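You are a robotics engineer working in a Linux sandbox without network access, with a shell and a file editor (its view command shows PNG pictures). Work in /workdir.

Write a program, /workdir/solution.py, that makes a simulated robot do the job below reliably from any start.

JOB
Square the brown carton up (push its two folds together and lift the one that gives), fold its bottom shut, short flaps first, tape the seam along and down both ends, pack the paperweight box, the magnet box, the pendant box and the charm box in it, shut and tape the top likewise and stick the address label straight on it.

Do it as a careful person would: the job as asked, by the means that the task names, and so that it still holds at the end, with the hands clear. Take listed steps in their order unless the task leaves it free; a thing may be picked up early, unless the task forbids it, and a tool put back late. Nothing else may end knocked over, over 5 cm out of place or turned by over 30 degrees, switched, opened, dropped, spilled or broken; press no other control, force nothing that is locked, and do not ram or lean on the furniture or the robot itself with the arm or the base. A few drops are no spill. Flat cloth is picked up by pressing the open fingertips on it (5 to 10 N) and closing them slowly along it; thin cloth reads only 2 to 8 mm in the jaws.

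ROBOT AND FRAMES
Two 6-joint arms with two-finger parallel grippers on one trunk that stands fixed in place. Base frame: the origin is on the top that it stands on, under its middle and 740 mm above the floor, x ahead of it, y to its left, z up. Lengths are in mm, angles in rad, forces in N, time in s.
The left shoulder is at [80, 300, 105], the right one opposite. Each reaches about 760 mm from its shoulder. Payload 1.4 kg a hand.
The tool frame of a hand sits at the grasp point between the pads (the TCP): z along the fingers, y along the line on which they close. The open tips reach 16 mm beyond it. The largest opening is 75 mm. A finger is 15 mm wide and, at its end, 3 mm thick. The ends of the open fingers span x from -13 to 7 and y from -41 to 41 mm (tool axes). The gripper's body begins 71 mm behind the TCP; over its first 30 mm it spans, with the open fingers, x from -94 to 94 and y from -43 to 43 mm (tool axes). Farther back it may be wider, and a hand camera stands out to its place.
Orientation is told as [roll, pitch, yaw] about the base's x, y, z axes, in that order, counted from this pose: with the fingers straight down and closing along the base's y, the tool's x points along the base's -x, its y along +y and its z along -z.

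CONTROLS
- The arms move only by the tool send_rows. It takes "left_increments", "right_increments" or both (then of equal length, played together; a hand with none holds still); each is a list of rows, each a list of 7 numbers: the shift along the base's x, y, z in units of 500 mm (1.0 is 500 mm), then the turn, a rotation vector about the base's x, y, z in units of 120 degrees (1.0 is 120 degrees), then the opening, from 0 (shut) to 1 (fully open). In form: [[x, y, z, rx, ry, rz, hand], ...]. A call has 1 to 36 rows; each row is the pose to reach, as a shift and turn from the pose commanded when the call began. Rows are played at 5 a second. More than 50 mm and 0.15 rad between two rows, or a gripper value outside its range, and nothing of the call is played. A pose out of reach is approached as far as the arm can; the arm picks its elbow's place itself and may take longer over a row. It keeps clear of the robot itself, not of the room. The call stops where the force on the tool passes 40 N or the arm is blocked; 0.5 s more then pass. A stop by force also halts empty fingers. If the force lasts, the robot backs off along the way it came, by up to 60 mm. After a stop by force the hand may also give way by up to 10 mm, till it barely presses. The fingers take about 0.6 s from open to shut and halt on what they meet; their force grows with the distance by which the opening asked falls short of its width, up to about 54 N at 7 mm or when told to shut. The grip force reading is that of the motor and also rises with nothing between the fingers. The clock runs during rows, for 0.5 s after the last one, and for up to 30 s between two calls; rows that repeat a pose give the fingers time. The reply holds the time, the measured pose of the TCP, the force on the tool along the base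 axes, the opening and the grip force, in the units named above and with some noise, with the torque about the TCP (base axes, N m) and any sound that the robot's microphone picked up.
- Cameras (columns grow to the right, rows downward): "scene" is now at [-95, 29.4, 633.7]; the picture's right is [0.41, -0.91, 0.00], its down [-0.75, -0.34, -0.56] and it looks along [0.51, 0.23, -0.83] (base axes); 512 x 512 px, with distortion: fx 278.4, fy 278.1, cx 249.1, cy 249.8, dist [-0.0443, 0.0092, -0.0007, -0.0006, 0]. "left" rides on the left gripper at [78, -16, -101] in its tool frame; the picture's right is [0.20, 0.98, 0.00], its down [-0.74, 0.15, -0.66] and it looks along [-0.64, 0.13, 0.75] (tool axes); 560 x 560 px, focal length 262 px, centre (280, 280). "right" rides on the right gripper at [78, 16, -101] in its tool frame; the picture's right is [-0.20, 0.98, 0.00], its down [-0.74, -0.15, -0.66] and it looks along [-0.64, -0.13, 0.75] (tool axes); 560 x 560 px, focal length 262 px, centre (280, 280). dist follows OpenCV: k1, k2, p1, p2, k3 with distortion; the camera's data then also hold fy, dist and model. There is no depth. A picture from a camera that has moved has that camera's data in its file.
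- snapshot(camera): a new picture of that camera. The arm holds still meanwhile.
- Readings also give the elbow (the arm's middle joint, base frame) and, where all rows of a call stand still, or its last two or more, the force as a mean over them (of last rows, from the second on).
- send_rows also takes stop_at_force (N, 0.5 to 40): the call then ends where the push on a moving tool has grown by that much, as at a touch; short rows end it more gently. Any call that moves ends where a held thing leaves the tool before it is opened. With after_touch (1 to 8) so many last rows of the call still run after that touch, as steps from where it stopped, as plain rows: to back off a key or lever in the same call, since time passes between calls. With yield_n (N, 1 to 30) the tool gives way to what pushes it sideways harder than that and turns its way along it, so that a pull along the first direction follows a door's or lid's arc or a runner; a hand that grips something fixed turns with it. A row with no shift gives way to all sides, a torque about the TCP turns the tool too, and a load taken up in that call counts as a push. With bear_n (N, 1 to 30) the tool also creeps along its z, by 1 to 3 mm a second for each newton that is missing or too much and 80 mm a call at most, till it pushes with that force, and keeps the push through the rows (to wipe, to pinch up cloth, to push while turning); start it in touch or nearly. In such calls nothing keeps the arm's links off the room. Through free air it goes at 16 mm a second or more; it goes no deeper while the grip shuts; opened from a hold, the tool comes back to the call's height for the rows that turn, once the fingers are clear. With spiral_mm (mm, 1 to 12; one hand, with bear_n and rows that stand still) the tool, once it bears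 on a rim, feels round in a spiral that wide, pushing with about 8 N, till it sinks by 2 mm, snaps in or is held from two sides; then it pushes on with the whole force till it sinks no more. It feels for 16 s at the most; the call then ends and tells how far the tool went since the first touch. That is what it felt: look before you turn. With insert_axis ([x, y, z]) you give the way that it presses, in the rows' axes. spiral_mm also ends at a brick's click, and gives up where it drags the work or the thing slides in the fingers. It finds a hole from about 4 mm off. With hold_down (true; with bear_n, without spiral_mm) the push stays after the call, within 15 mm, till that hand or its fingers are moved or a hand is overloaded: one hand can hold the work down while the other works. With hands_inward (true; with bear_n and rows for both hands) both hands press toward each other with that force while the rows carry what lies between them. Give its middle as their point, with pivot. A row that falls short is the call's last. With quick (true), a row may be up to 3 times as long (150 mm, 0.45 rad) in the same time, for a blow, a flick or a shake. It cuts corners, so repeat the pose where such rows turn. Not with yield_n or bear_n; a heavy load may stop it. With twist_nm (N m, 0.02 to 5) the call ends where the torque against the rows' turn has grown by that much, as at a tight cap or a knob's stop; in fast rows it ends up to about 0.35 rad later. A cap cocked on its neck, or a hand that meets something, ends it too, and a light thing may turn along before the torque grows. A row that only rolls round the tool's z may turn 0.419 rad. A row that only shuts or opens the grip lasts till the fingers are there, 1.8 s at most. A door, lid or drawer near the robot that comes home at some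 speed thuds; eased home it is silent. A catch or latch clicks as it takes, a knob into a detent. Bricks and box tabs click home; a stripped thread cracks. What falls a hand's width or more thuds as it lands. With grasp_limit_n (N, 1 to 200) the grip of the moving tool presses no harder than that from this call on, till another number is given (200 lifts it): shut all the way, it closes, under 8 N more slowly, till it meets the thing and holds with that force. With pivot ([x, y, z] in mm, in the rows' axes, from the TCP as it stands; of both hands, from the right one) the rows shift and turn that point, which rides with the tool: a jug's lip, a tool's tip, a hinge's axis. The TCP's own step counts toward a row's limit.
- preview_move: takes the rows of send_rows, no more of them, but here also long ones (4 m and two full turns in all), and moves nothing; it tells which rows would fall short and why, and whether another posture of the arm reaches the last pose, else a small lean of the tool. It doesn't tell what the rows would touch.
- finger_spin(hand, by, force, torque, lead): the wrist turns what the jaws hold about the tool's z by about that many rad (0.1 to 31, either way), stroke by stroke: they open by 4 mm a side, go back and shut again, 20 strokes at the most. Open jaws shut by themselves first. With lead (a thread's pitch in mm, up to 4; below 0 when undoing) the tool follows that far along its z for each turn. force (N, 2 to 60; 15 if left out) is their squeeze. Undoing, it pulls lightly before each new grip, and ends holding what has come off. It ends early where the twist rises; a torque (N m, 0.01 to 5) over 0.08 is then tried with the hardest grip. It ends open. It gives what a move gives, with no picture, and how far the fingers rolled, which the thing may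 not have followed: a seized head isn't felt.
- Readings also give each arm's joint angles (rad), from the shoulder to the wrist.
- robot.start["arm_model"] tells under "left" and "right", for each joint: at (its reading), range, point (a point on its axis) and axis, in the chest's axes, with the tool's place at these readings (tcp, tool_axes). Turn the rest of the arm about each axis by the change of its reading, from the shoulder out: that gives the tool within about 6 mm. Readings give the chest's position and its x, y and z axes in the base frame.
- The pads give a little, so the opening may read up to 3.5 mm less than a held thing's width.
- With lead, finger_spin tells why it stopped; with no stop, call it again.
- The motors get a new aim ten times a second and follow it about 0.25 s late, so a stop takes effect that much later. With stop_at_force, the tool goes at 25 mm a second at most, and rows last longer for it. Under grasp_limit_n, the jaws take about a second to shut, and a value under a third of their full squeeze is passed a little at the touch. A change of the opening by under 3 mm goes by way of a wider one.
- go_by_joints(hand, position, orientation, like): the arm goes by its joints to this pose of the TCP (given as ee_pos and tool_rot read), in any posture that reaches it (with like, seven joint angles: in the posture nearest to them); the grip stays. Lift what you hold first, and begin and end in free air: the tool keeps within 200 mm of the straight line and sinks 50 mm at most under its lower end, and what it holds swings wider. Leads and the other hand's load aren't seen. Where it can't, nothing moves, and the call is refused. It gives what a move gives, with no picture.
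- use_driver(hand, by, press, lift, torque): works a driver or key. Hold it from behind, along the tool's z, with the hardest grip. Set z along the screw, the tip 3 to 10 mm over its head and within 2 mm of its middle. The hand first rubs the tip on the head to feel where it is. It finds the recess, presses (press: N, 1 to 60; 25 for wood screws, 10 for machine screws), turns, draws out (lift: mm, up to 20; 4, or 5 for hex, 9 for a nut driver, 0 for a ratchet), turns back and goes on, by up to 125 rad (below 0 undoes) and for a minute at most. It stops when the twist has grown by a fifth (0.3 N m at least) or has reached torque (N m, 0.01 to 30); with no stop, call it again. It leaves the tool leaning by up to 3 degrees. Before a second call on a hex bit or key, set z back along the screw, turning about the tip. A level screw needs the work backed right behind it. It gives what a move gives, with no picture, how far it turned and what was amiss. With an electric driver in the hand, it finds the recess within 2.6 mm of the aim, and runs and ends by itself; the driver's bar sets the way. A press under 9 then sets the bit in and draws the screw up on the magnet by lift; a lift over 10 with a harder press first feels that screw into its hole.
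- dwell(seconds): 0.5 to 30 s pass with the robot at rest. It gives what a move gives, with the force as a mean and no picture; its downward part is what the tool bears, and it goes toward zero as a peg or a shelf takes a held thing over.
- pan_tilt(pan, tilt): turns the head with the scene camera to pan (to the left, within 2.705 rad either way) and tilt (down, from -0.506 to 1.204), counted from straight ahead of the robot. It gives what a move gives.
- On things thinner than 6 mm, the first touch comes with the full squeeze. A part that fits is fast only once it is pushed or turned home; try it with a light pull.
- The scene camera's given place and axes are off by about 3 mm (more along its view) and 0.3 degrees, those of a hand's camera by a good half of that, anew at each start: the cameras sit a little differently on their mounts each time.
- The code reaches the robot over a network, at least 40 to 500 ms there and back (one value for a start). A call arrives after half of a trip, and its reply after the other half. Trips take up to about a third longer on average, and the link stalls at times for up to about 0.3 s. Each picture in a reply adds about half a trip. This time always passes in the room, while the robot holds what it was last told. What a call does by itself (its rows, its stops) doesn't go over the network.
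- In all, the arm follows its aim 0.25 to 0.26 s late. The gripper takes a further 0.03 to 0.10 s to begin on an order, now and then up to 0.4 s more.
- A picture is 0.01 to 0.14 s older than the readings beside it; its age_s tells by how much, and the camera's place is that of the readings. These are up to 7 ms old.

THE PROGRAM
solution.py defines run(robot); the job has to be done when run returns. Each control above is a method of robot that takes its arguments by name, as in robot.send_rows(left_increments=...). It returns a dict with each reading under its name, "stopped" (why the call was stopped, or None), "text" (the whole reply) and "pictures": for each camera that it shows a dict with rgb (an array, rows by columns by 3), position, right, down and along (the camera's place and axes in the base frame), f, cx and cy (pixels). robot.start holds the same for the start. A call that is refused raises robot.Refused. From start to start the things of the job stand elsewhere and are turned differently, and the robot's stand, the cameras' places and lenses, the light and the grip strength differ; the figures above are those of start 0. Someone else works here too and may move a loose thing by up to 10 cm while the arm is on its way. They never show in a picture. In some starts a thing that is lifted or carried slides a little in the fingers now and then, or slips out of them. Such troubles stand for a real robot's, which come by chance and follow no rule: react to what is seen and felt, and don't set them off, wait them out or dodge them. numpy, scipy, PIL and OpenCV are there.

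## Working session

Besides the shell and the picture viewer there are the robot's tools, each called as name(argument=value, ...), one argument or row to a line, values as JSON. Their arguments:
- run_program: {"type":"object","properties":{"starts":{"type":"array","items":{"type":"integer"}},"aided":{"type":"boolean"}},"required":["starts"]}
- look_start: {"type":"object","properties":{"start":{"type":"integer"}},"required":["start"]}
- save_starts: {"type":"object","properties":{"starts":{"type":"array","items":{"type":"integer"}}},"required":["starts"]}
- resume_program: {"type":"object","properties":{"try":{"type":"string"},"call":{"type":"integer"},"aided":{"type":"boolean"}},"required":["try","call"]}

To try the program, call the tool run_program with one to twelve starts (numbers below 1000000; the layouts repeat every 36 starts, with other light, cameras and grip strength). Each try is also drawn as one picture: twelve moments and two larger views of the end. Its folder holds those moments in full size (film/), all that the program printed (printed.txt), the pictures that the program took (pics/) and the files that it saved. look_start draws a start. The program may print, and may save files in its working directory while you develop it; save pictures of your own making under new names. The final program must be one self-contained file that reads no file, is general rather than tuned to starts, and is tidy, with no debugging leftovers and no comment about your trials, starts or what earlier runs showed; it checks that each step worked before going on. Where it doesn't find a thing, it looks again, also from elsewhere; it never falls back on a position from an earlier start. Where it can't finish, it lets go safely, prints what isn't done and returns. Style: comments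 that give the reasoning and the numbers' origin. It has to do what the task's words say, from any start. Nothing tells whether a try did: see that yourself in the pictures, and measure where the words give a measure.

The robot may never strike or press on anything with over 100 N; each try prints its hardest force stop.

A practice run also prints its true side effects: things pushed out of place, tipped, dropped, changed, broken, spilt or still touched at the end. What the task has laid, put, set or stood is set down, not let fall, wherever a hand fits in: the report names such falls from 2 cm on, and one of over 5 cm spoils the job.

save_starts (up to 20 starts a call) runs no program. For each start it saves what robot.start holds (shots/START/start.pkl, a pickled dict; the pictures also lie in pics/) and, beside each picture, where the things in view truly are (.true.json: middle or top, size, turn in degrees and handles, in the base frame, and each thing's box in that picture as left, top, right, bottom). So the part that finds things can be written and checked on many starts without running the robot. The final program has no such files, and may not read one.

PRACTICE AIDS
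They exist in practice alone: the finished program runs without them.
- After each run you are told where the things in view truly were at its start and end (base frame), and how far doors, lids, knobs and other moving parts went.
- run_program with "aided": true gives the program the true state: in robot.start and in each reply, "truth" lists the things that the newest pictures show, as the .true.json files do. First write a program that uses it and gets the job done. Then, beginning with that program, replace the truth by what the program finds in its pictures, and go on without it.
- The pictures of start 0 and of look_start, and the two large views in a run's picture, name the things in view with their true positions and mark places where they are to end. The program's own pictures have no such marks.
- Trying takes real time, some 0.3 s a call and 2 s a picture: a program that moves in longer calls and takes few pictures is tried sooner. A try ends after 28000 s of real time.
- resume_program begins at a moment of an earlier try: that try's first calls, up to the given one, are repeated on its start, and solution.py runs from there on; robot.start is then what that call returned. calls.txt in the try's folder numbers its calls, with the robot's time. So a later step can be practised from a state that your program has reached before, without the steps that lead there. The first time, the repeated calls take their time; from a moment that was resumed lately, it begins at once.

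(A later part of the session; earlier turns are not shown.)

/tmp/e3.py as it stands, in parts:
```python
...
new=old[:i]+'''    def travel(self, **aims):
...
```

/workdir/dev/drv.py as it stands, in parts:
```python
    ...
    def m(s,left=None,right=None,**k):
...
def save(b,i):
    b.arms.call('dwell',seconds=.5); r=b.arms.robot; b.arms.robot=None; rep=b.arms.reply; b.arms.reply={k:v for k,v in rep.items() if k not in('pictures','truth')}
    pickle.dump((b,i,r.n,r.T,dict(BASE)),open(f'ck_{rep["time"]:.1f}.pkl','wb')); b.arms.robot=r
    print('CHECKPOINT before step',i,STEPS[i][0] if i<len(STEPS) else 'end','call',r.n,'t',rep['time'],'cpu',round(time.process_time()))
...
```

```bash
cd /workdir; cat src/a_core.py
```

```text
"""Squares up a flat carton, tapes its bottom, packs four goods in it, tapes its top and labels it.

The things are found by fitting their outlines to their colours in the pictures. The arms are soft and their
readings some millimetres off, so they are first calibrated on landmarks, and all work in touch is done with set
forces rather than set places. Each step checks its result by sight, feel or sound; one that fails is begun again.
"""
import contextlib
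import copy
import functools
import itertools

import numpy as np
import cv2
from scipy import ndimage, optimize
from scipy.spatial.transform import Rotation

# ---------------------------------------------------------------- geometry (mm, rad, N)

HANDS = ('left', 'right')
SIDE = {'left': 1, 'right': -1}
X, Y, UP = np.eye(3)
LEVEL = np.array([1., 1., 0.])
DEG = np.pi / 180
POINTING_DOWN = np.diag([-1., 1., -1.])     # the tool's axes at roll = pitch = yaw = 0


class Trouble(Exception):
    """A step didn't work."""


def check(condition, what):
    if not condition:
        raise Trouble(what)


def vec(*a):
    return np.array(a, float)


def norm(v):
    return float(np.linalg.norm(v))


def unit(v):
    return np.asarray(v, float) / norm(v)


def heading(a):
    return vec(np.cos(a), np.sin(a), 0)


def angle_of(v):
    return float(np.arctan2(v[1], v[0]))


def wrap(a, period=2 * np.pi):
    return (a + period / 2) % period - period / 2


def turn(v):
    """Rotation matrix of a rotation vector."""
    return cv2.Rodrigues(np.asarray(v, float))[0]


def turn_of(R):
    return Rotation.from_matrix(R).as_rotvec()


def frame(z, x):
    """Axes with this z, and with x as near to the given one as can be."""
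    z = unit(z)
    x = unit(x - z * (z @ x))
    return np.column_stack([x, np.cross(z, x), z])


def down(yaw, lean=0., toward=None):
    """Fingers down and closing across yaw, the tips leaning out toward a heading (yaw unless given)."""
    toward = yaw if toward is None else toward
    return turn(-lean * heading(toward + np.pi / 2)) @ turn(yaw * UP) @ POINTING_DOWN


def slab(middle, yaw, length, width, z0, z1):
    """The corners of an upright box."""
    corners = np.array([(x * length / 2, y * width / 2, z) for x in (-1, 1) for y in (-1, 1) for z in (z0, z1)])
    return vec(*middle[:2], 0) + corners @ turn(yaw * UP).T


# ---------------------------------------------------------------- the arms

# Link lengths and joint ranges are those of robot.start["arm_model"], with both arms in one sign convention.
NOMINAL_BASE = {'left': vec(60, 300, 105), 'right': vec(60, -300, 105)}
BASE = dict(NOMINAL_BASE)
UPPER_ARM, FOREARM, FOREARM_BEND, WRIST = 264., 252.2, 0.2402, 74.
TCP_FROM_WRIST = vec(44, 0, 166.2)
LOW = vec(-2.583, -1.536, 0.035, -1.536, -1.536, -2.059)
HIGH = vec(2.583, 2.059, 3.054, 1.536, 1.536, 2.059)
STIFFNESS = vec(80, 80, 80, 10, 10, 10) * 1000      # N mm per rad: joint lag against the torque read
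TIP = vec(0, 0, 16)                                 # the fingertips in the tool frame
NO_LIMIT = 200                                      # as a limit of the grip's force


def chain(hand, q):
    """TCP, tool axes, and a point on and the axis of each joint."""
    A = turn(q[0] * UP)
    shoulder = BASE[hand] + 20 * A[:, 0]
    elbow = shoulder + A @ turn(q[1] * Y) @ UP * UPPER_ARM
    pitch = elbow + A @ turn((q[1] + q[2] - FOREARM_BEND) * Y) @ UP * FOREARM
    H = A @ turn((q[1] + q[2] + q[3]) * Y)
    wrist = pitch + WRIST * H[:, 2]
    R = H @ turn(q[4] * X) @ turn(q[5] * UP)
    points = np.array([BASE[hand], shoulder, elbow, pitch, wrist, wrist])
    axes = np.array([UP, A[:, 1], A[:, 1], A[:, 1], H[:, 0], R[:, 2]])
    return wrist + R @ TCP_FROM_WRIST, R, points, axes


def joints_for(hand, p, R):
    """The joint angles for a pose, and how far they are from the ends of their ranges (below 0: out of reach)."""
    d = p - R @ TCP_FROM_WRIST - BASE[hand]
    yaw = angle_of(d)
    M = turn(-yaw * UP) @ R
    pitch = (np.arctan2(M[0, 2], M[2, 2]) + np.pi / 4) % (2 * np.pi) - np.pi / 4
    out, up = np.hypot(d[0], d[1]) - 20 - WRIST * np.sin(pitch), d[2] - WRIST * np.cos(pitch)
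    span = np.hypot(out, up)
    bend = np.arccos(np.clip((span ** 2 - UPPER_ARM ** 2 - FOREARM ** 2) / (2 * UPPER_ARM * FOREARM), -1, 1))
    shoulder = np.arctan2(out, up) - np.arctan2(FOREARM * np.sin(bend), UPPER_ARM + FOREARM * np.cos(bend))
    elbow = bend + FOREARM_BEND
    q = vec(yaw, shoulder, elbow, pitch - shoulder - elbow, np.arcsin(np.clip(-M[1, 2], -1, 1)),
            np.arctan2(M[1, 0], M[1, 1]))
    return q, min((q - LOW).min(), (HIGH - q).min(), (UPPER_ARM + FOREARM - span) / 100)


def reach(hand, aim):
    """joints_for an aim. High up or far out, the wrist can't bend enough for the fingers to point down: they then
    lean outward about the aim's point, till the wrist has 0.1 rad to spare."""
    R = aim.R
    for _ in range(30):
        q, margin = joints_for(hand, aim.p - R @ aim.at, R)
        over = q[3] - (HIGH[3] - .1)
        if over < .001:
            break
        R = turn(-min(.4 * over, .06) * heading(q[0] + np.pi / 2)) @ R
    return q, margin


def torques(hand, q, force, at):
    """Joint torques with which the arm pushes with force at a point of the tool."""
    p, R, points, axes = chain(hand, q)
    return np.cross(axes, p + R @ at - points) @ force


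def bearing(hand, p):
    return angle_of(p - BASE[hand])


class Aim:
    """Where a point of the tool (the fingertips unless given) is to be, the tool's axes, the opening in mm (None:
    as it is) and the force with which that point is to push there."""

    def __init__(self, p, R, gap=None, push=(0, 0, 0), at=TIP):
        self.p, self.R, self.gap, self.push, self.at = np.array(p, float), R, gap, np.array(push, float), at

    def but(self, shift=0., **changes):
        a = Aim(self.p + shift, self.R, self.gap, self.push, self.at)
        a.__dict__.update(changes)
        return a

    def back(self, by):
        """The same, drawn back along the fingers and not pushing."""
        return self.but(-by * self.R[:, 2], push=np.zeros(3))


PARK = {h: Aim((330, SIDE[h] * 420, 230), down(SIDE[h] * .4, .6)) for h in HANDS}       # out of the head's view of the work
AHEAD = {h: Aim((400, SIDE[h] * 290, 150), down(0, .2)) for h in HANDS}                 # and of what lies beside it

# Balls (x, y, z, radius) that cover a finger and the rest of the hand, in the tool frame, and the camera's mast.
# The sizes are those of the robot's own parts as its cameras show them.
FINGER_BALLS = np.array([(-2, 2, 7, 9), (-8, 3, -12, 15), (-18, 4, -38, 24), (-55, 2, -47, 19), (-80, 2, -54, 13)], float)
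HAND_BALLS = np.array([(x, y, -77, 24) for x in (-10, -44, -77) for y in (-25, 25)]
                      + [(-44, 0, -120, 34), (-44, 0, -166, 36), (25, 0, -118, 12), (52, 0, -113, 17)], float)
CAMERA_BALL = {'left': vec(86, -17, -111, 26), 'right': vec(86, 17, -111, 26)}
MAST_BALLS = np.array([(0, 0, 30, 52), (0, 0, 90, 48), (-130, 0, 640, 90)]
                      + [(-160 * t, 0, 130 + 490 * t, 24) for t in np.linspace(0, 1, 14)])
NO_BALLS = np.zeros((0, 4))
ARM_BALLS = 16      # the last balls of Arms.balls: from the wrist's motor back to the foot


def gaps_between(A, B):
    return np.linalg.norm(A[:, None, :3] - B[None, :, :3], axis=2) - A[:, None, 3] - B[None, :, 3]


class Block:
    """Something to keep clear of: an upright box with this heading round each of its parts. The boxes go on far
    under the table, so that the gap to a thing's footprint is the one along the table, even where they overlap."""

    def __init__(self, parts, yaw):
        self.R = turn(yaw * UP)
        low, high = (np.array([end(part @ self.R, axis=0) for part in parts]) for end in (np.min, np.max))
        low[:, 2] = -1000
        self.middles, self.halves = (high + low)[:, None] / 2, (high - low)[:, None] / 2

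    def floor(self):
        """Points all over its footprint, as balls without a radius."""
        steps = np.linspace(-1, 1, 13)
        points = (self.middles + self.halves * vec(*[(x, y, 0) for x in steps for y in steps])).reshape(-1, 3)
        return np.c_[points @ self.R.T, 0 * points[:, 0]]

    def gaps(self, balls):
        d = np.abs(balls[:, :3] @ self.R - self.middles) - self.halves
        return (np.linalg.norm(np.maximum(d, 0), axis=2) + np.minimum(d.max(2), 0)).min(0) - balls[:, 3]


def plain_block(middle, yaw, length, width, height):
    return Block([slab(middle, yaw, length, width, 0, height)], yaw)


class Arms:
    """Moves both arms. The joints are springs of known stiffness, so a force is had by commanding the joints
    beyond the pose by torque / stiffness, and a surface is felt by how far the tool stays behind. All angles kept
    here are true ones: the reading plus that joint's offset."""

    def __init__(self, robot):
        self.robot, self.reply = robot, robot.start
        BASE.update(NOMINAL_BASE)
        self.offset = {h: np.zeros(6) for h in HANDS}
        self.shift = {h: np.zeros(3) for h in HANDS}
        self.home = {h: self.joints(h) for h in HANDS}
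        self.sent = dict(self.home)
        self.aim = {h: Aim(self.point(h), self.axes(h), 75.) for h in HANDS}
        self.load = dict.fromkeys(HANDS)            # weight of a held tool and where in the tool frame it acts
        self.held = dict.fromkeys(HANDS, NO_BALLS)      # balls that cover what the hand holds
        self.blocks = {}
        self.table = 360, -360, 360                 # its front, right and left edge: at least so much, since the arms stand on it
        self.margin = 25                            # the clearance that is sought where there is a choice of poses
        self.sounds = []
        self.chance = np.random.default_rng(0)

    def call(self, name, **arguments):
        self.reply = getattr(self.robot, name)(**arguments)
        for line in self.reply['text'].split('\n'):
            if line.startswith('heard:'):
                self.sounds += line[6:].replace(',', ' ').split()
        return self.reply

    def heard(self):
        """The sounds since this was last asked."""
        sounds, self.sounds = self.sounds, []
        return sounds

    def joints(self, hand):
        R = Rotation.from_euler('xyz', self.reply[hand + '_tool_rot']).as_matrix() @ POINTING_DOWN
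        return joints_for(hand, self.reply[hand + '_ee_pos'] + self.shift[hand], R)[0] + self.offset[hand]

    def axes(self, hand):
        return chain(hand, self.joints(hand))[1]

    def point(self, hand, at=TIP):
        p, R = chain(hand, self.joints(hand))[:2]
        return p + R @ at

    def gap(self, hand):
        return self.reply[hand + '_gripper_width']

    def force(self, hand):
        return np.array(self.reply[hand + '_ft_force'])

    def set_offset(self, hand, offset, shift):
        self.shift[hand], BASE[hand] = shift, NOMINAL_BASE[hand] + shift
        self.sent[hand] = self.sent[hand] + offset - self.offset[hand]
        self.offset[hand] = offset
        self.aim[hand] = Aim(*chain(hand, self.sent[hand])[:2], self.aim[hand].gap, at=0 * X)

    def command(self, hand, aim):
        q, margin = reach(hand, aim)
        if margin < -0.1:
            raise Trouble(f'the {hand} hand cannot reach {aim.p.round()}')
        torque = torques(hand, q, aim.push, aim.at)
        if self.load[hand]:
            torque = torque + torques(hand, q, self.load[hand][0] * UP, self.load[hand][1])
        return np.clip(q + torque / STIFFNESS, LOW + .02 + self.offset[hand], HIGH - .02 + self.offset[hand])

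    def between(self, hand, start, q0, end, t, by_joints):
        if by_joints:
            return q0 + t * (self.command(hand, end) - q0)
        p0 = start.p + start.R @ (end.at - start.at)
        R = turn(t * turn_of(end.R @ start.R.T)) @ start.R
        aim = Aim(p0 + t * (end.p - p0), R, None, start.push + t * (end.push - start.push), end.at)
        return self.command(hand, aim) + (1 - t) * (q0 - self.command(hand, start))     # a change of load fades in

    def move(self, left=None, right=None, speed=150., spin=.65, by_joints=False, rest=0, **options):
        """Takes each hand through an aim or a list of aims; the two lists are kept in step. Speeds are per
        second; rest is a number of rows for which the last pose is kept."""
        ways = {h: w if isinstance(w, list) else [w] for h, w in zip(HANDS, (left, right)) if w is not None}
        rows, last = {h: [] for h in ways}, dict(self.sent)
        for i in range(max(map(len, ways.values()))):
            ends = {h: w[min(i, len(w) - 1)] for h, w in ways.items()}
            ends = {h: a if a.gap is not None else a.but(gap=self.aim[h].gap) for h, a in ends.items()}
            count = 1
            while True:
                part = {h: [self.between(h, self.aim[h], last[h], ends[h], (k + 1) / count, by_joints)
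                            for k in range(count)] for h in ways}
                over = max(self.excess(h, [last[h]] + part[h], speed, spin) for h in ways)
                if over <= 1:
                    break
                if count > 150:
                    raise Trouble('the way to a pose passes a twist of the wrist')
                count = max(count + 1, int(np.ceil(count * over)))
            for h in ways:
                gaps = np.linspace(self.aim[h].gap, ends[h].gap, count + 1)[1:]
                rows[h] += zip(part[h], gaps)
                self.aim[h], last[h] = ends[h], part[h][-1]
        self.play({h: r + r[-1:] * rest for h, r in rows.items()}, **options)

    def follow(self, *stages, **options):
        """move, through stages that each hold an aim for every hand that takes part."""
        self.move(**{h: [stage[h] for stage in stages] for h in stages[0]}, **options)

    def settle(self, along=np.ones(3), speed=80, **aims):
        """Goes to the aims, then on by what friction and sag have left of the way. Returns those additions."""
        self.move(**aims, speed=speed)
        extra = {h: along * np.clip(a.p - self.point(h, a.at), -20, 20) for h, a in aims.items()}
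        self.move(**{h: a.but(extra[h]) for h, a in aims.items()}, speed=speed)
        return extra

    def as_read(self, hand, q):
        p, R = chain(hand, q - self.offset[hand])[:2]
        return p - self.shift[hand], R

    def excess(self, hand, qs, speed, spin):
        """The longest of these rows, in parts of what is allowed (five rows a second, 50 mm and 0.15 rad at most).
        Near a twist of the wrist its joints swing much faster than the tool, so they get a limit of their own."""
        poses = [self.as_read(hand, q) for q in qs]
        return max(abs(np.diff(qs, axis=0)).max() / .25,
                   *(max(norm(b[0] - a[0]) / min(speed / 5, 49), norm(turn_of(b[1] @ a[1].T)) / min(spin / 5, .148))
                     for a, b in zip(poses, poses[1:])))

    def play(self, rows, **arguments):
        count = len(next(iter(rows.values())))
        for first in range(0, count, 36):
            for h, r in rows.items():
                p0, R0 = self.as_read(h, self.sent[h])
                arguments[h + '_increments'] = [
                    [*((p - p0) / 500).tolist(), *(turn_of(R @ R0.T) / (120 * DEG)).tolist(), float(gap / 75)]
                    for (p, R), gap in ((self.as_read(h, q), gap) for q, gap in r[first:first + 36])]
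            reply = self.call('send_rows', **arguments)
            self.sent.update({h: r[first:first + 36][-1][0] for h, r in rows.items()})
            why = reply['stopped'] or next((s for s in reply['text'].split('\n') if 'out of reach' in s), None)
            if why:
                # A wrist that is level bends so far under a load that it may count as blocked in the last row, in
                # free air. Then the work goes on, once the other hand presses as before.
                aims = dict(self.aim)
                self.relax()
                check(any(self.load[h] and f'row {count - first} ({h} hand): the arm was blocked' in why for h in rows),
                      f'a move ended early ({why})')
                self.move(**{h: aim for h, aim in aims.items() if not self.load[h]}, speed=60)

    def relax(self):
        """A call that ends early changes the commanded poses of both hands. This makes them known ones again:
        where the hands are."""
        for h in HANDS:
            self.aim[h] = Aim(self.point(h), self.axes(h), self.aim[h].gap)
            self.sent[h] = self.command(h, self.aim[h])
            p, R = self.as_read(h, self.sent[h])
            try:
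                self.call('go_by_joints', hand=h, position=p.tolist(),
                          orientation=Rotation.from_matrix(R @ POINTING_DOWN).as_euler('xyz').tolist())
            except self.robot.Refused:
                self.sent[h] = self.joints(h)

    def grip(self, hand, gap, **options):
        """Jaws that open from a strained hold may end the call as out of reach, which does no harm."""
        with contextlib.suppress(Trouble):
            self.move(**{hand: self.aim[hand].but(gap=gap)}, rest=5 if options else 3, **options)

    def withdraw(self, hand):
        """Backs a hand out of what it is in or on: along its fingers or, where that is out of reach, straight up."""
        for _ in range(5):
            gaps = self.clearances(hand, self.sent[hand], self.fixed_balls(hand))
            if min(gaps[2], *gaps[6:]) > 20:
                return
            ways = self.aim[hand].back(35).but(12 * UP), self.aim[hand].but(35 * UP)
            self.move(**{hand: min(ways, key=lambda aim: self.crowding({hand: aim}, touching=self.blocks) // 1500)}, speed=80)

    def balls(self, hand, q, gap=None):
        """Balls that cover the arm and what it holds."""
        p, R, (foot, shoulder, elbow, pitch, wrist, _), axes = chain(hand, q)
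        finger = FINGER_BALLS + vec(0, (self.aim[hand].gap if gap is None else gap) / 2, 0, 0)
        tool = np.vstack([self.held[hand], finger, finger * vec(1, -1, 1, 1), HAND_BALLS, CAMERA_BALL[hand]])
        forearm = turn(FOREARM_BEND * axes[1]) @ (pitch - elbow) * np.cos(FOREARM_BEND)     # it is set off the elbow
        arm = [(*(wrist - 58 * axes[4]), 44), (*((pitch + wrist) / 2 - 40 * axes[4]), 38), (*pitch, 40)]
        arm += [(*(pitch - t * forearm), r) for t, r in ((.17, 34), (.34, 34), (.5, 36), (.67, 40), (.84, 62), (1, 46))] + [(*elbow, 46)]
        arm += [(*(elbow + t * (shoulder - elbow)), 36) for t in (.2, .4, .6, .8)] + [(*shoulder, 48), (*(foot - 55 * UP), 56)]
        return np.vstack([np.c_[p + tool[:, :3] @ R.T, tool[:, 3]], arm])

    def clearances(self, hand, q, fixed, gap=None, touching=()):
        """Gaps to the table, to what stands behind the robot, to fixed balls, to the arm itself, to the space over
        the arm's foot (where a pose no longer fixes the posture), of a load to the table's rim (the outer 50 mm,
        from where it could fall to the floor) and to each block."""
        B, (front, right, left) = self.balls(hand, q, gap), self.table
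        out = (chain(hand, q)[2][4] - BASE[hand]) @ heading(q[0])
        x, y = B[:len(self.held[hand]), :2].mean(0) if len(self.held[hand]) else (0, 0)
        return vec((B[:-3, 2] - B[:-3, 3]).min(), (B[:, 0] - B[:, 3]).min() + 170, gaps_between(B, fixed).min(),
                   gaps_between(B[:-ARM_BALLS], B[-7:]).min(), out - 130, min(front - x, y - right, left - y) - 50,
                   *(k.gaps(B[:-2]).min() for name, k in self.blocks.items() if name not in touching))

    def crowding(self, *stages, touching=(), alone=False):
        """How ill the arms fit into these stages: the sum of the squares by which each clearance, and the joints'
        leeway at 200 mm per rad, falls short of the margin. A lean that the reach forces on a hand counts likewise.
        With alone, an arm that has no aim in a stage is taken to be out of the way."""
        total = 0
        for stage in stages:
            postures = {h: reach(h, aim) for h, aim in stage.items()}
            for h, (q, leeway) in postures.items():
                other = HANDS[h == 'left']
                fixed = (np.vstack([MAST_BALLS, self.balls(other, postures[other][0], stage[other].gap)]) if other in stage
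                         else MAST_BALLS if alone else self.fixed_balls(h))
                room = np.r_[200 * leeway, self.margin - 100 * norm(chain(h, q)[1] - stage[h].R),
                             self.clearances(h, q, fixed, stage[h].gap, touching)]
                total += (np.maximum(self.margin - room, 0) ** 2 + 10 * np.minimum(room, 0) ** 2).sum()
        return total

    def fixed_balls(self, hand):
        other = HANDS[hand == 'left']
        return np.vstack([MAST_BALLS, self.balls(other, self.joints(other))])

    def route(self, hand, aim, growth=1 / 12):
        """Joint angles through which the arm gets to an aim, 25 mm clear of everything: straight, or else along two
        random trees grown from both ends. Where an end is nearer to something, the gap is to grow from there or, if
        it can't, not to shrink."""
        start, end, fixed = self.sent[hand], self.command(hand, aim), self.fixed_balls(hand)
        gap = max(self.aim[hand].gap, aim.gap or 0)
        at_start, at_end = (self.clearances(hand, q, fixed, gap) for q in (start, end))
        check(at_end[2] > 3, f'the {hand} hand has no room at {aim.p.round()}')
        lever = vec(500, 500, 400, 250, 200, 150)       # mm that a part of the hand moves per rad of each joint

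        def roomy(q):
            need = np.minimum(at_start + growth * norm((q - start) * lever), at_end + growth * norm((q - end) * lever))
            return (self.clearances(hand, q, fixed, gap) >= np.minimum(need - 5, 25)).all()

        def free(a, b):
            steps = int(norm((b - a) * lever) / 20) + 2
            order = sorted(range(1, steps + 1), key=lambda k: -(k & -k))        # coarse ones first
            return all(roomy(a + (b - a) * k / steps) for k in order)

        def nearest(ways, q):
            return ways[np.linalg.norm((np.array([way[-1] for way in ways]) - q) * lever, axis=1).argmin()]

        if free(start, end):
            return []
        trees = [[start]], [[end]]      # each tree as the ways from its root
        for k in range(4000):
            own, other = trees[k % 2], trees[1 - k % 2]
            target = start + (end - start) * self.chance.random() + self.chance.normal(size=6) * (100 + k / 5) / lever
            way = nearest(own, target)
            step = np.clip(target, LOW + .12, HIGH - .12) - way[-1]
            node = way[-1] + step * min(1, 150 / norm(step * lever))
            if free(way[-1], node):
                own.append(way + [node])
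                rest = nearest(other, node)
                if free(node, rest[-1]):
                    way, short = (own[-1] + rest[::-1])[::1 - 2 * (k % 2)], []
                    while len(way) > 1:         # corners are cut where that is free
                        way = way[next(i for i in range(len(way) - 1, 0, -1) if i == 1 or free(way[0], way[i])):]
                        short.append(way[0])
                    return short[:-1]
        check(growth, f'there is no free way for the {hand} hand to {aim.p.round()}')
        return self.route(hand, aim, 0)

    def travel(self, **aims):
        """Takes the hands to these aims round whatever is in the way, one after the other. If each is in the
        other's way, one is parked first."""
        for hand, aim in aims.items():
            try:
                detour = self.route(hand, aim)
                break
            except Trouble:
                if len(aims) == 1:
                    raise
        else:
            self.travel(right=PARK['right'])
            hand, aim, detour = 'left', aims['left'], self.route('left', aims['left'])
        for leg in [Aim(*chain(hand, q)[:2], at=0 * X) for q in detour] + [aim]:        # it halts at each corner
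            self.move(**{hand: leg}, by_joints=True, speed=170 if self.load[hand] else 230, spin=.73)
        if norm(self.point(hand, aim.at) - aim.p) > (65 if self.load[hand] else 45):
            self.relax()
            raise Trouble(f'the {hand} hand has not arrived at {aim.p.round()}')
        if len(aims) == 2:
            self.travel(**{h: a for h, a in aims.items() if h != hand})
```

```bash
cd /workdir; python -c "
from PIL import Image
d='runs/112_start2405/'
ims=[Image.open(d+p).convert('RGB') for p in ('pics/130_scene.png','film/06_189s.png','film/07_234s.png','pics/156_scene.png')]
print([i.size for i in ims])
W=Image.new('RGB',(1400,1400))
for k,i in enumerate(ims): W.paste(i.resize((700,700)),(700*(k%2),700*(k//2)))
W.save('pics/m.png')"; cat dev/drv.py; cat dev/plan.py; cat dev/ck.py
```

```text
[(512, 512), (640, 400), (640, 400), (512, 512)]
"""driver for the full program in the simulator: logs moves and looks against the truth, writes checkpoints"""
from hx import *
import dv
def where(): return '.'.join([f'{x.name}:{x.lineno}' for x in traceback.extract_stack() if '/src/' in x.filename and 'a_core' not in x.filename and 'g_run' not in x.filename][-1:])
def true_carton(T):
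    ths=[T[k]['now'] if k!='back wall' else 180-T[k]['now'] for k in('left wall','right wall','back wall') if k in T]
    if not ths: return 'no truth'
    th=ths[0]*DEG; s=71.5*vec(-np.cos(th),np.sin(th),0); M=[];P=[]
    PARTS={'brown carton':('centre',-s),'back wall':('centre',s),'left wall':('centre',101.5*X),'right wall':('centre',-101.5*X)}
    for e,z in(('top',UP),('bottom',-UP)):
        PARTS.update({f'front {e} flap':('pivot',-s+50*z),f'back {e} flap':('pivot',s+50*z),f'left {e} flap':('pivot',101.5*X+47*z),f'right {e} flap':('pivot',-101.5*X+47*z)})
    for k,(key,m) in PARTS.items():
        if k in T: M.append(m); P.append(T[k][key])
    if len(M)<3: return 'no truth'
    M=np.array(M,float);P=np.array(P,float)
    R=Rotation.align_vectors(P-P.mean(0),M-M.mean(0))[0].as_matrix(); C=P.mean(0)-R@M.mean(0)
    return f'{C.round()} a={angle_of(R[:,0])/DEG:.0f} ez={np.round(R[:,2]*100)} th={th/DEG:.0f} '+' '.join(''.join(x[0] for x in k.split()[:2])+f"={t['now']:.0f}" for k,t in sorted(T.items()) if 'flap' in k and abs(t['now'])>2)
TRUE={'gun':'red tape gun','label':'address label','board':'goods board'}
def truth_of(b,name):
    T=b.arms.robot.fresh
    if name=='carton': return true_carton(T)
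    t=T.get(TRUE.get(name,name)); return t and f"{t['centre']} {t['yaw']} tilt {t['tilt']}"
def failure():
    e=sys.exc_info()[1]; return ' '.join(f'{x.name}:{x.lineno}' for x in traceback.extract_tb(e.__traceback__) if '/src/' in x.filename)+f' {type(e).__name__}: {e}'+('' if isinstance(e,Trouble) else traceback.format_exc()[-600:])
def fmt(p): return f'{p[:2].round()} {(p[2:]/DEG).round() if len(p)!=4 or p[3]<4 else (p[2]/DEG).round()}'
LABEL_LOOKS=False; BENCH=[]; done=set()
def inspect_far(b):
    top,a,e,n=b.box(); target=top+103*e-25*UP; rng=np.random.default_rng(3)
    V=[((v[1].p-target)@e/norm(v[1].p-target),h,v[1]) for h in HANDS for v in b.eyes.viewpoints(h,target,40,rng)]
    c,h,aim=max(V,key=lambda v:v[0])
    try:
        b.arms.travel(**{h:aim}); b.eyes.look(h); print('   FARLOOK',b.arms.robot.n,h,round(c,2)); b.arms.travel(**PARK); b.look('scene',top); print('   NEARLOOK',b.arms.robot.n)
    except Trouble as t: print('   FARLOOK failed',t)
def instrument():
    record(); move=Arms.move; see=Bench.see; match=Bench.match
    def m(s,left=None,right=None,**k):
        n0=len(s.sounds); move(s,left,right,**k); out=[]
        for h,w in zip(HANDS,(left,right)):
            if w is not None:
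                a=s.aim[h]; p=s.point(h,a.at); out.append(f'{h[0].upper()} {p.round()} off{(p-a.p).round()} {norm(turn_of(s.axes(h)@a.R.T))/DEG:.0f}d F{s.force(h).round()} g{s.gap(h):.0f}'.replace('.','').replace('  ',' ').replace('[ ','['))
        if not any(x.name=='tour' for x in traceback.extract_stack()): print(f'{s.robot.n} {s.reply["time"]:.0f}s',where(),*out)
        if LABEL_LOOKS and where().startswith('stick_label') and (s.aim['left'].gap<20) and s.aim['left'].p[2]>120 and s.aim['left'].p[1]<380:
            key=where()
            if key not in done:
                done.add(key); b=BENCH[0]; b.look('scene',s.aim['left'].p); b.eyes.look('left'); print('   LABEL',s.robot.n,truth_of(b,'label'),s.robot.fresh.get('address label',{}).get('foot_top_z'))
    def mt(s,name,pictures,guess,trust=0):
        r=match(s,name,pictures,guess,trust); s.last_overlap=r[1]
        if trust and not any(x.name=='review' for x in traceback.extract_stack()): print(f'{s.arms.robot.n} CONFIRM',name,fmt(r[0]),f'ov {r[1]:.2f} was',fmt(guess))
        return r
    def se(s,name,*c):
        r=see(s,name,*c); print(f'{s.arms.robot.n} SEE',where(),name,fmt(r),f'ov {s.last_overlap:.2f} | true',truth_of(s,name)); return r
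    review=Bench.review
    def rv(s):
        try: review(s)
        finally:
            s.arms.robot.fresh=s.arms.robot.T; print('REVIEW',s.form)
            for k,p in s.pose.items(): print('  ',k,fmt(p),'|',truth_of(s,k))
    Bench.review=rv
    play=Arms.play; relax=Arms.relax
    def pl(s,rows,**k): s.dbg=(dict(s.sent),rows); play(s,rows,**k); s.dbg=None
    def rl(s):
        if getattr(s,'dbg',None):
            sent,rows=s.dbg; s.dbg=None
            for h,r in rows.items():
                print('   STOP',h,'from',(sent[h]/DEG).round(),'to',(r[-1][0]/DEG).round(),len(r),'rows; now',(s.joints(h)/DEG).round(),'read',(np.array(s.reply[h+'_joint angles'])/DEG).round(),'F',s.force(h),'T',s.reply[h+'_torque'])
                print('     clear',dict(zip(['table','behind','fixed','self','column','rim']+list(s.blocks),s.clearances(h,s.joints(h),s.fixed_balls(h)).round().tolist())))
        relax(s)
    Arms.move=m; Bench.see=se; Bench.match=mt; Arms.play=pl; Arms.relax=rl
def save(b,i):
    b.arms.call('dwell',seconds=.5); r=b.arms.robot; b.arms.robot=None; rep=b.arms.reply; b.arms.reply={k:v for k,v in rep.items() if k not in('pictures','truth')}
    pickle.dump((b,i,r.n,r.T,dict(BASE)),open(f'ck_{rep["time"]:.1f}.pkl','wb')); b.arms.robot=r
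    print('CHECKPOINT before step',i,STEPS[i][0] if i<len(STEPS) else 'end','call',r.n,'t',rep['time'],'cpu',round(time.process_time()))
def upgrade(b):
    """old checkpoints lack newer attributes"""
    if not hasattr(b.arms,'chance'): b.arms.chance=np.random.default_rng(0)
    if not hasattr(b,'tries'): b.tries=0
    if not hasattr(b,'gun_fell'): b.gun_fell=None
    if isinstance(b.packed,list): b.packed=dict(zip(b.packed,SLOTS))
    if not hasattr(b,'label_side'): b.label_side=None
    if not hasattr(b,'maybe'): b.maybe=[]
    if not hasattr(b.arms,'margin'): b.arms.margin=25
    if not hasattr(b.arms,'table'): b.arms.table=getattr(b.eyes,'table',None) or b.table
    if not hasattr(b.eyes,'samples'):
        b.eyes.table=b.table; b.eyes.samples={c:np.zeros((0,3)) for c in b.eyes.error}
        front,right,_=b.table
        for name, gap, height in (('counter', 28, 160), ('oven', 150, 425)): b.arms.blocks[name] = plain_block((front + gap + 312, right - gap - 300), 0, 600, 600, height)
def load(robot):
    t=robot.start['time']; C=[]
    for f in sorted(glob.glob('/workdir/runs/*/ck_*.pkl'),reverse=True):
        try: tt=float(os.path.basename(f)[3:-4])
        except ValueError: continue
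        if abs(tt-t)<1.5:
            c=pickle.load(open(f,'rb')); C.append((abs(tt-t)+sum(norm(vec(*c[0].arms.reply[h+'_ee_pos'])-robot.start[h+'_ee_pos']) for h in HANDS),f,c))
    d,f,(b,i,n,T,base)=min(C,key=lambda c:round(c[0],1)); print('resumed',f,d); BASE.update(base)
    b.arms.robot=Spy(robot,n,T); upgrade(b)
    return b,i
def drive(robot,upto=99,retry=False,extra=None):
    sys.stdout=open('log.txt','w',buffering=1); instrument()
    b,first=load(robot) if robot.start['time']>1 else (Bench(Spy(robot)),0)
    BENCH.append(b)
    if upto<0: upto=first-upto
    try:
        if extra: return extra(b)
        if retry:
            def wrapped(i,f):
                def g(b):
                    if i>first and i not in seen: save(b,i)
                    seen.add(i); print('==== STEP',i,STEPS[i][0])
                    try: f(b)
                    except Exception: print('FAILED',failure()); raise
                    if i==0:
                        for k,p in b.pose.items(): b.arms.robot.fresh=b.arms.robot.T; print('  ',k,fmt(p),'|',truth_of(b,k))
                    if f is stick_label: b.look('scene',b.box()[0]); print('   LABELEND',b.arms.robot.n,truth_of(b,'label'),'|',true_carton(b.arms.robot.fresh))
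                return g
            seen=set(); work(b,[(n,wrapped(i,f)) for i,(n,f) in list(enumerate(STEPS))[first:upto]])
        else:
            for i in range(first,min(upto,len(STEPS))):
                print('==== STEP',i,STEPS[i][0]); STEPS[i][1](b)
                if i==0:
                    for k,p in b.pose.items(): b.arms.robot.fresh=b.arms.robot.T; print('  ',k,fmt(p),'|',truth_of(b,k))
                save(b,i+1)
    except Exception:
        print('FAILED',failure())
    for c in ('scene','left','right'):
        b.eyes.look(c)
        if c=='scene': print('END',true_carton(b.arms.robot.fresh))
"""planning mock: perfect tracking, things are where they are thought to be; reports clearances per step"""
import sys; sys.path.insert(0,'/workdir/dev')
import dv; from dv import *
import json
def layout(s):
    T={}
    for f in sorted(glob.glob(f'/workdir/shots/{s}/pics/*.true.json'))+sorted(glob.glob(f'/workdir/shots/{s+36}/pics/*.true.json')):
        J=json.load(open(f)); J=J if isinstance(J,list) else J['things']
        for t in J: T.setdefault(t['name'].replace('brown carton ',''),t)
    for d in glob.glob(f'/workdir/runs/080_start{s}'):
        with open(d+'/looks.pkl','rb') as fh:
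            try:
                while True: A=pickle.load(fh)['all']
            except EOFError: pass
        for k,t in A.items(): T.setdefault(k,t)
    P={}; g=lambda k,d=0: vec(*T[k]['centre'][:2],T[k]['yaw']*DEG+d)
    t=T['inside']; a=t['yaw']*DEG; P['carton']=np.r_[(vec(*t['top'][:2],0)-45.5*heading(a-np.pi/2)+70*heading(a))[:2],a]
    P['gun']=g('red tape gun'); P['label']=g('address label',-np.pi/2)
    for n in GOODS: P[n]=g(n)
    P['board']=g('goods board') if 'goods board' in T else np.mean([P[n] for n in GOODS],0)
    y=P['gun'][1]; table=(345 if s in(11,28) else max(395,5*int((P['gun'][0]+200)/5)),)+((-365,920) if y>300 else (-770,520) if y>50 else (-925,375))
    return P,table
class Fake:
    class Refused(Exception): pass
    def __init__(s,n):
        s.start=pickle.load(open(f'/workdir/shots/{n}/start.pkl','rb')); s.r={k:v for k,v in s.start.items() if k not in('pictures',)}; s.r['time']=0; s.n=0
        s.pose={h:(vec(*s.r[h+'_ee_pos']),Rotation.from_euler('xyz',s.r[h+'_tool_rot']).as_matrix()@POINTING_DOWN) for h in HANDS}
    def send_rows(s,**k):
        for h in HANDS:
            if h+'_increments' in k:
                r=np.array(k[h+'_increments'][-1]); p,R=s.pose[h]; p,R=s.pose[h]=p+500*r[:3],turn(r[3:6]*120*DEG)@R
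                s.r[h+'_ee_pos']=list(p); s.r[h+'_tool_rot']=Rotation.from_matrix(R@POINTING_DOWN).as_euler('xyz'); s.r[h+'_gripper_width']=max(75*r[6],2); n=len(k[h+'_increments'])
        s.r['time']+=n/5+.8; s.n+=1; return dict(s.r,text='heard: rip' ,stopped=None)
def mock(n,verbose=False,upto=99):
    dv.STIFFNESS[:]=1e12; b=Bench(Fake(n)); P,b.arms.table=layout(n); worst={}; front,right,_=b.arms.table
    for name, gap, height in (('counter', 28, 160), ('oven', 150, 425)): b.arms.blocks[name] = plain_block((front + gap + 312, right - gap - 300), 0, 600, 600, height)
    def chk(c,what):
        if not c and ('slide' in what or 'into place' in what or 'no room' in what): raise Trouble(what)
    dv.check=chk; dv.gun_slip=lambda b:np.zeros(4); b.see=lambda name,*c,**k:b.pose[name]; b.confirm=lambda *a,**k:None; dv.inspect_tape=lambda b:b.arms.travel(**PARK); b.look=lambda *a:None; dv.seam_is_taped=lambda b:True; dv.fit=lambda p,c,s,g,*a,**k:(g,1)
    for k,p in P.items(): b.note(k,p)
    play=b.arms.play
    def spy(rows,**kw):
        A=b.arms; fn=[f.name for f in traceback.extract_stack() if '/src/' in f.filename and 'a_core' not in f.filename]; tr=any(f.name=='travel' for f in traceback.extract_stack())
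        names=['table','behind','fixed','self','column','rim']+list(A.blocks); N=len(next(iter(rows.values())))
        for i in list(range(N-1,-1,-2)):
            for h in rows:
                o=HANDS[h=='left']; q,g=rows[h][i]; fx=np.vstack([MAST_BALLS,A.balls(o,*(rows[o][i] if o in rows else (A.sent[o],)))])
                c=dict(zip(names,A.clearances(h,q,fx,g))); c['limit']=200*min((q-LOW).min(),(HIGH-q).min()); B=A.balls(h,q,g)
                c['table']=(B[len(A.held[h])+10:-3,2]-B[len(A.held[h])+10:-3,3]).min()
                for k,v in c.items():
                    if k=='rim' and not os.environ.get('RIM'): continue
                    if not tr and (k=='carton' or (k in GOODS+('board',) and fn[-1] in('drag','pick_up','pack_one')) or (k=='gun' and 'gun' in ''.join(fn)) or (k=='label' and fn[-1]=='take_label')): continue
                    key=(fn[-1]+'*'*tr,h[0],k[:5]); worst[key]=min(worst.get(key,99),v)
        play(rows,**kw)
    b.arms.play=spy; b.arms.travel(**PARK) if 0 else None
    b.arms.move(**{h:b.arms.aim[h].but(50*UP) for h in HANDS}) if 0 else None
    b.arms.play=play; b.arms.move(**PARK,by_joints=True); b.arms.play=spy; out=[]; t0=time.process_time()
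    for i,(name,f) in enumerate(STEPS[1:upto],1):
        worst.clear(); err=''
        try: f(b)
        except Trouble as e: err=' !!'+[x.name for x in traceback.extract_tb(e.__traceback__) if 'a_core' not in x.filename][-1]+': '+str(e)
        bad=' '.join(f'{k[0]}.{k[1]}.{k[2]}={v:.0f}' for k,v in worst.items() if v<LIM)
        if verbose: print(i,f.__name__,round(b.arms.reply['time']),b.arms.robot.n,round(time.process_time()-t0),b.pose['carton'][:2].round(),bad,err)
        elif bad or err: out.append(f'[{i}] {bad}{err}')
        if err: break
    if not verbose: print(n,*out,flush=True)
    return b
LIM=float(os.environ.get('LIM',8))
if __name__=='__main__':
    S=[int(x) for x in sys.argv[1:]]
    for n in S: mock(n,len(S)==1,int(os.environ.get('UPTO',99)))
import sys; sys.path.insert(0,'/workdir/dev')
from drv import *
import dv
def ckp(run,start,step):
    for f in glob.glob(f'/workdir/runs/{run:03d}_start{start}/ck_*.pkl'):
        c=pickle.load(open(f,'rb'))
        if c[1]==step: BASE.update(c[4]); upgrade(c[0]); return c[0]
```

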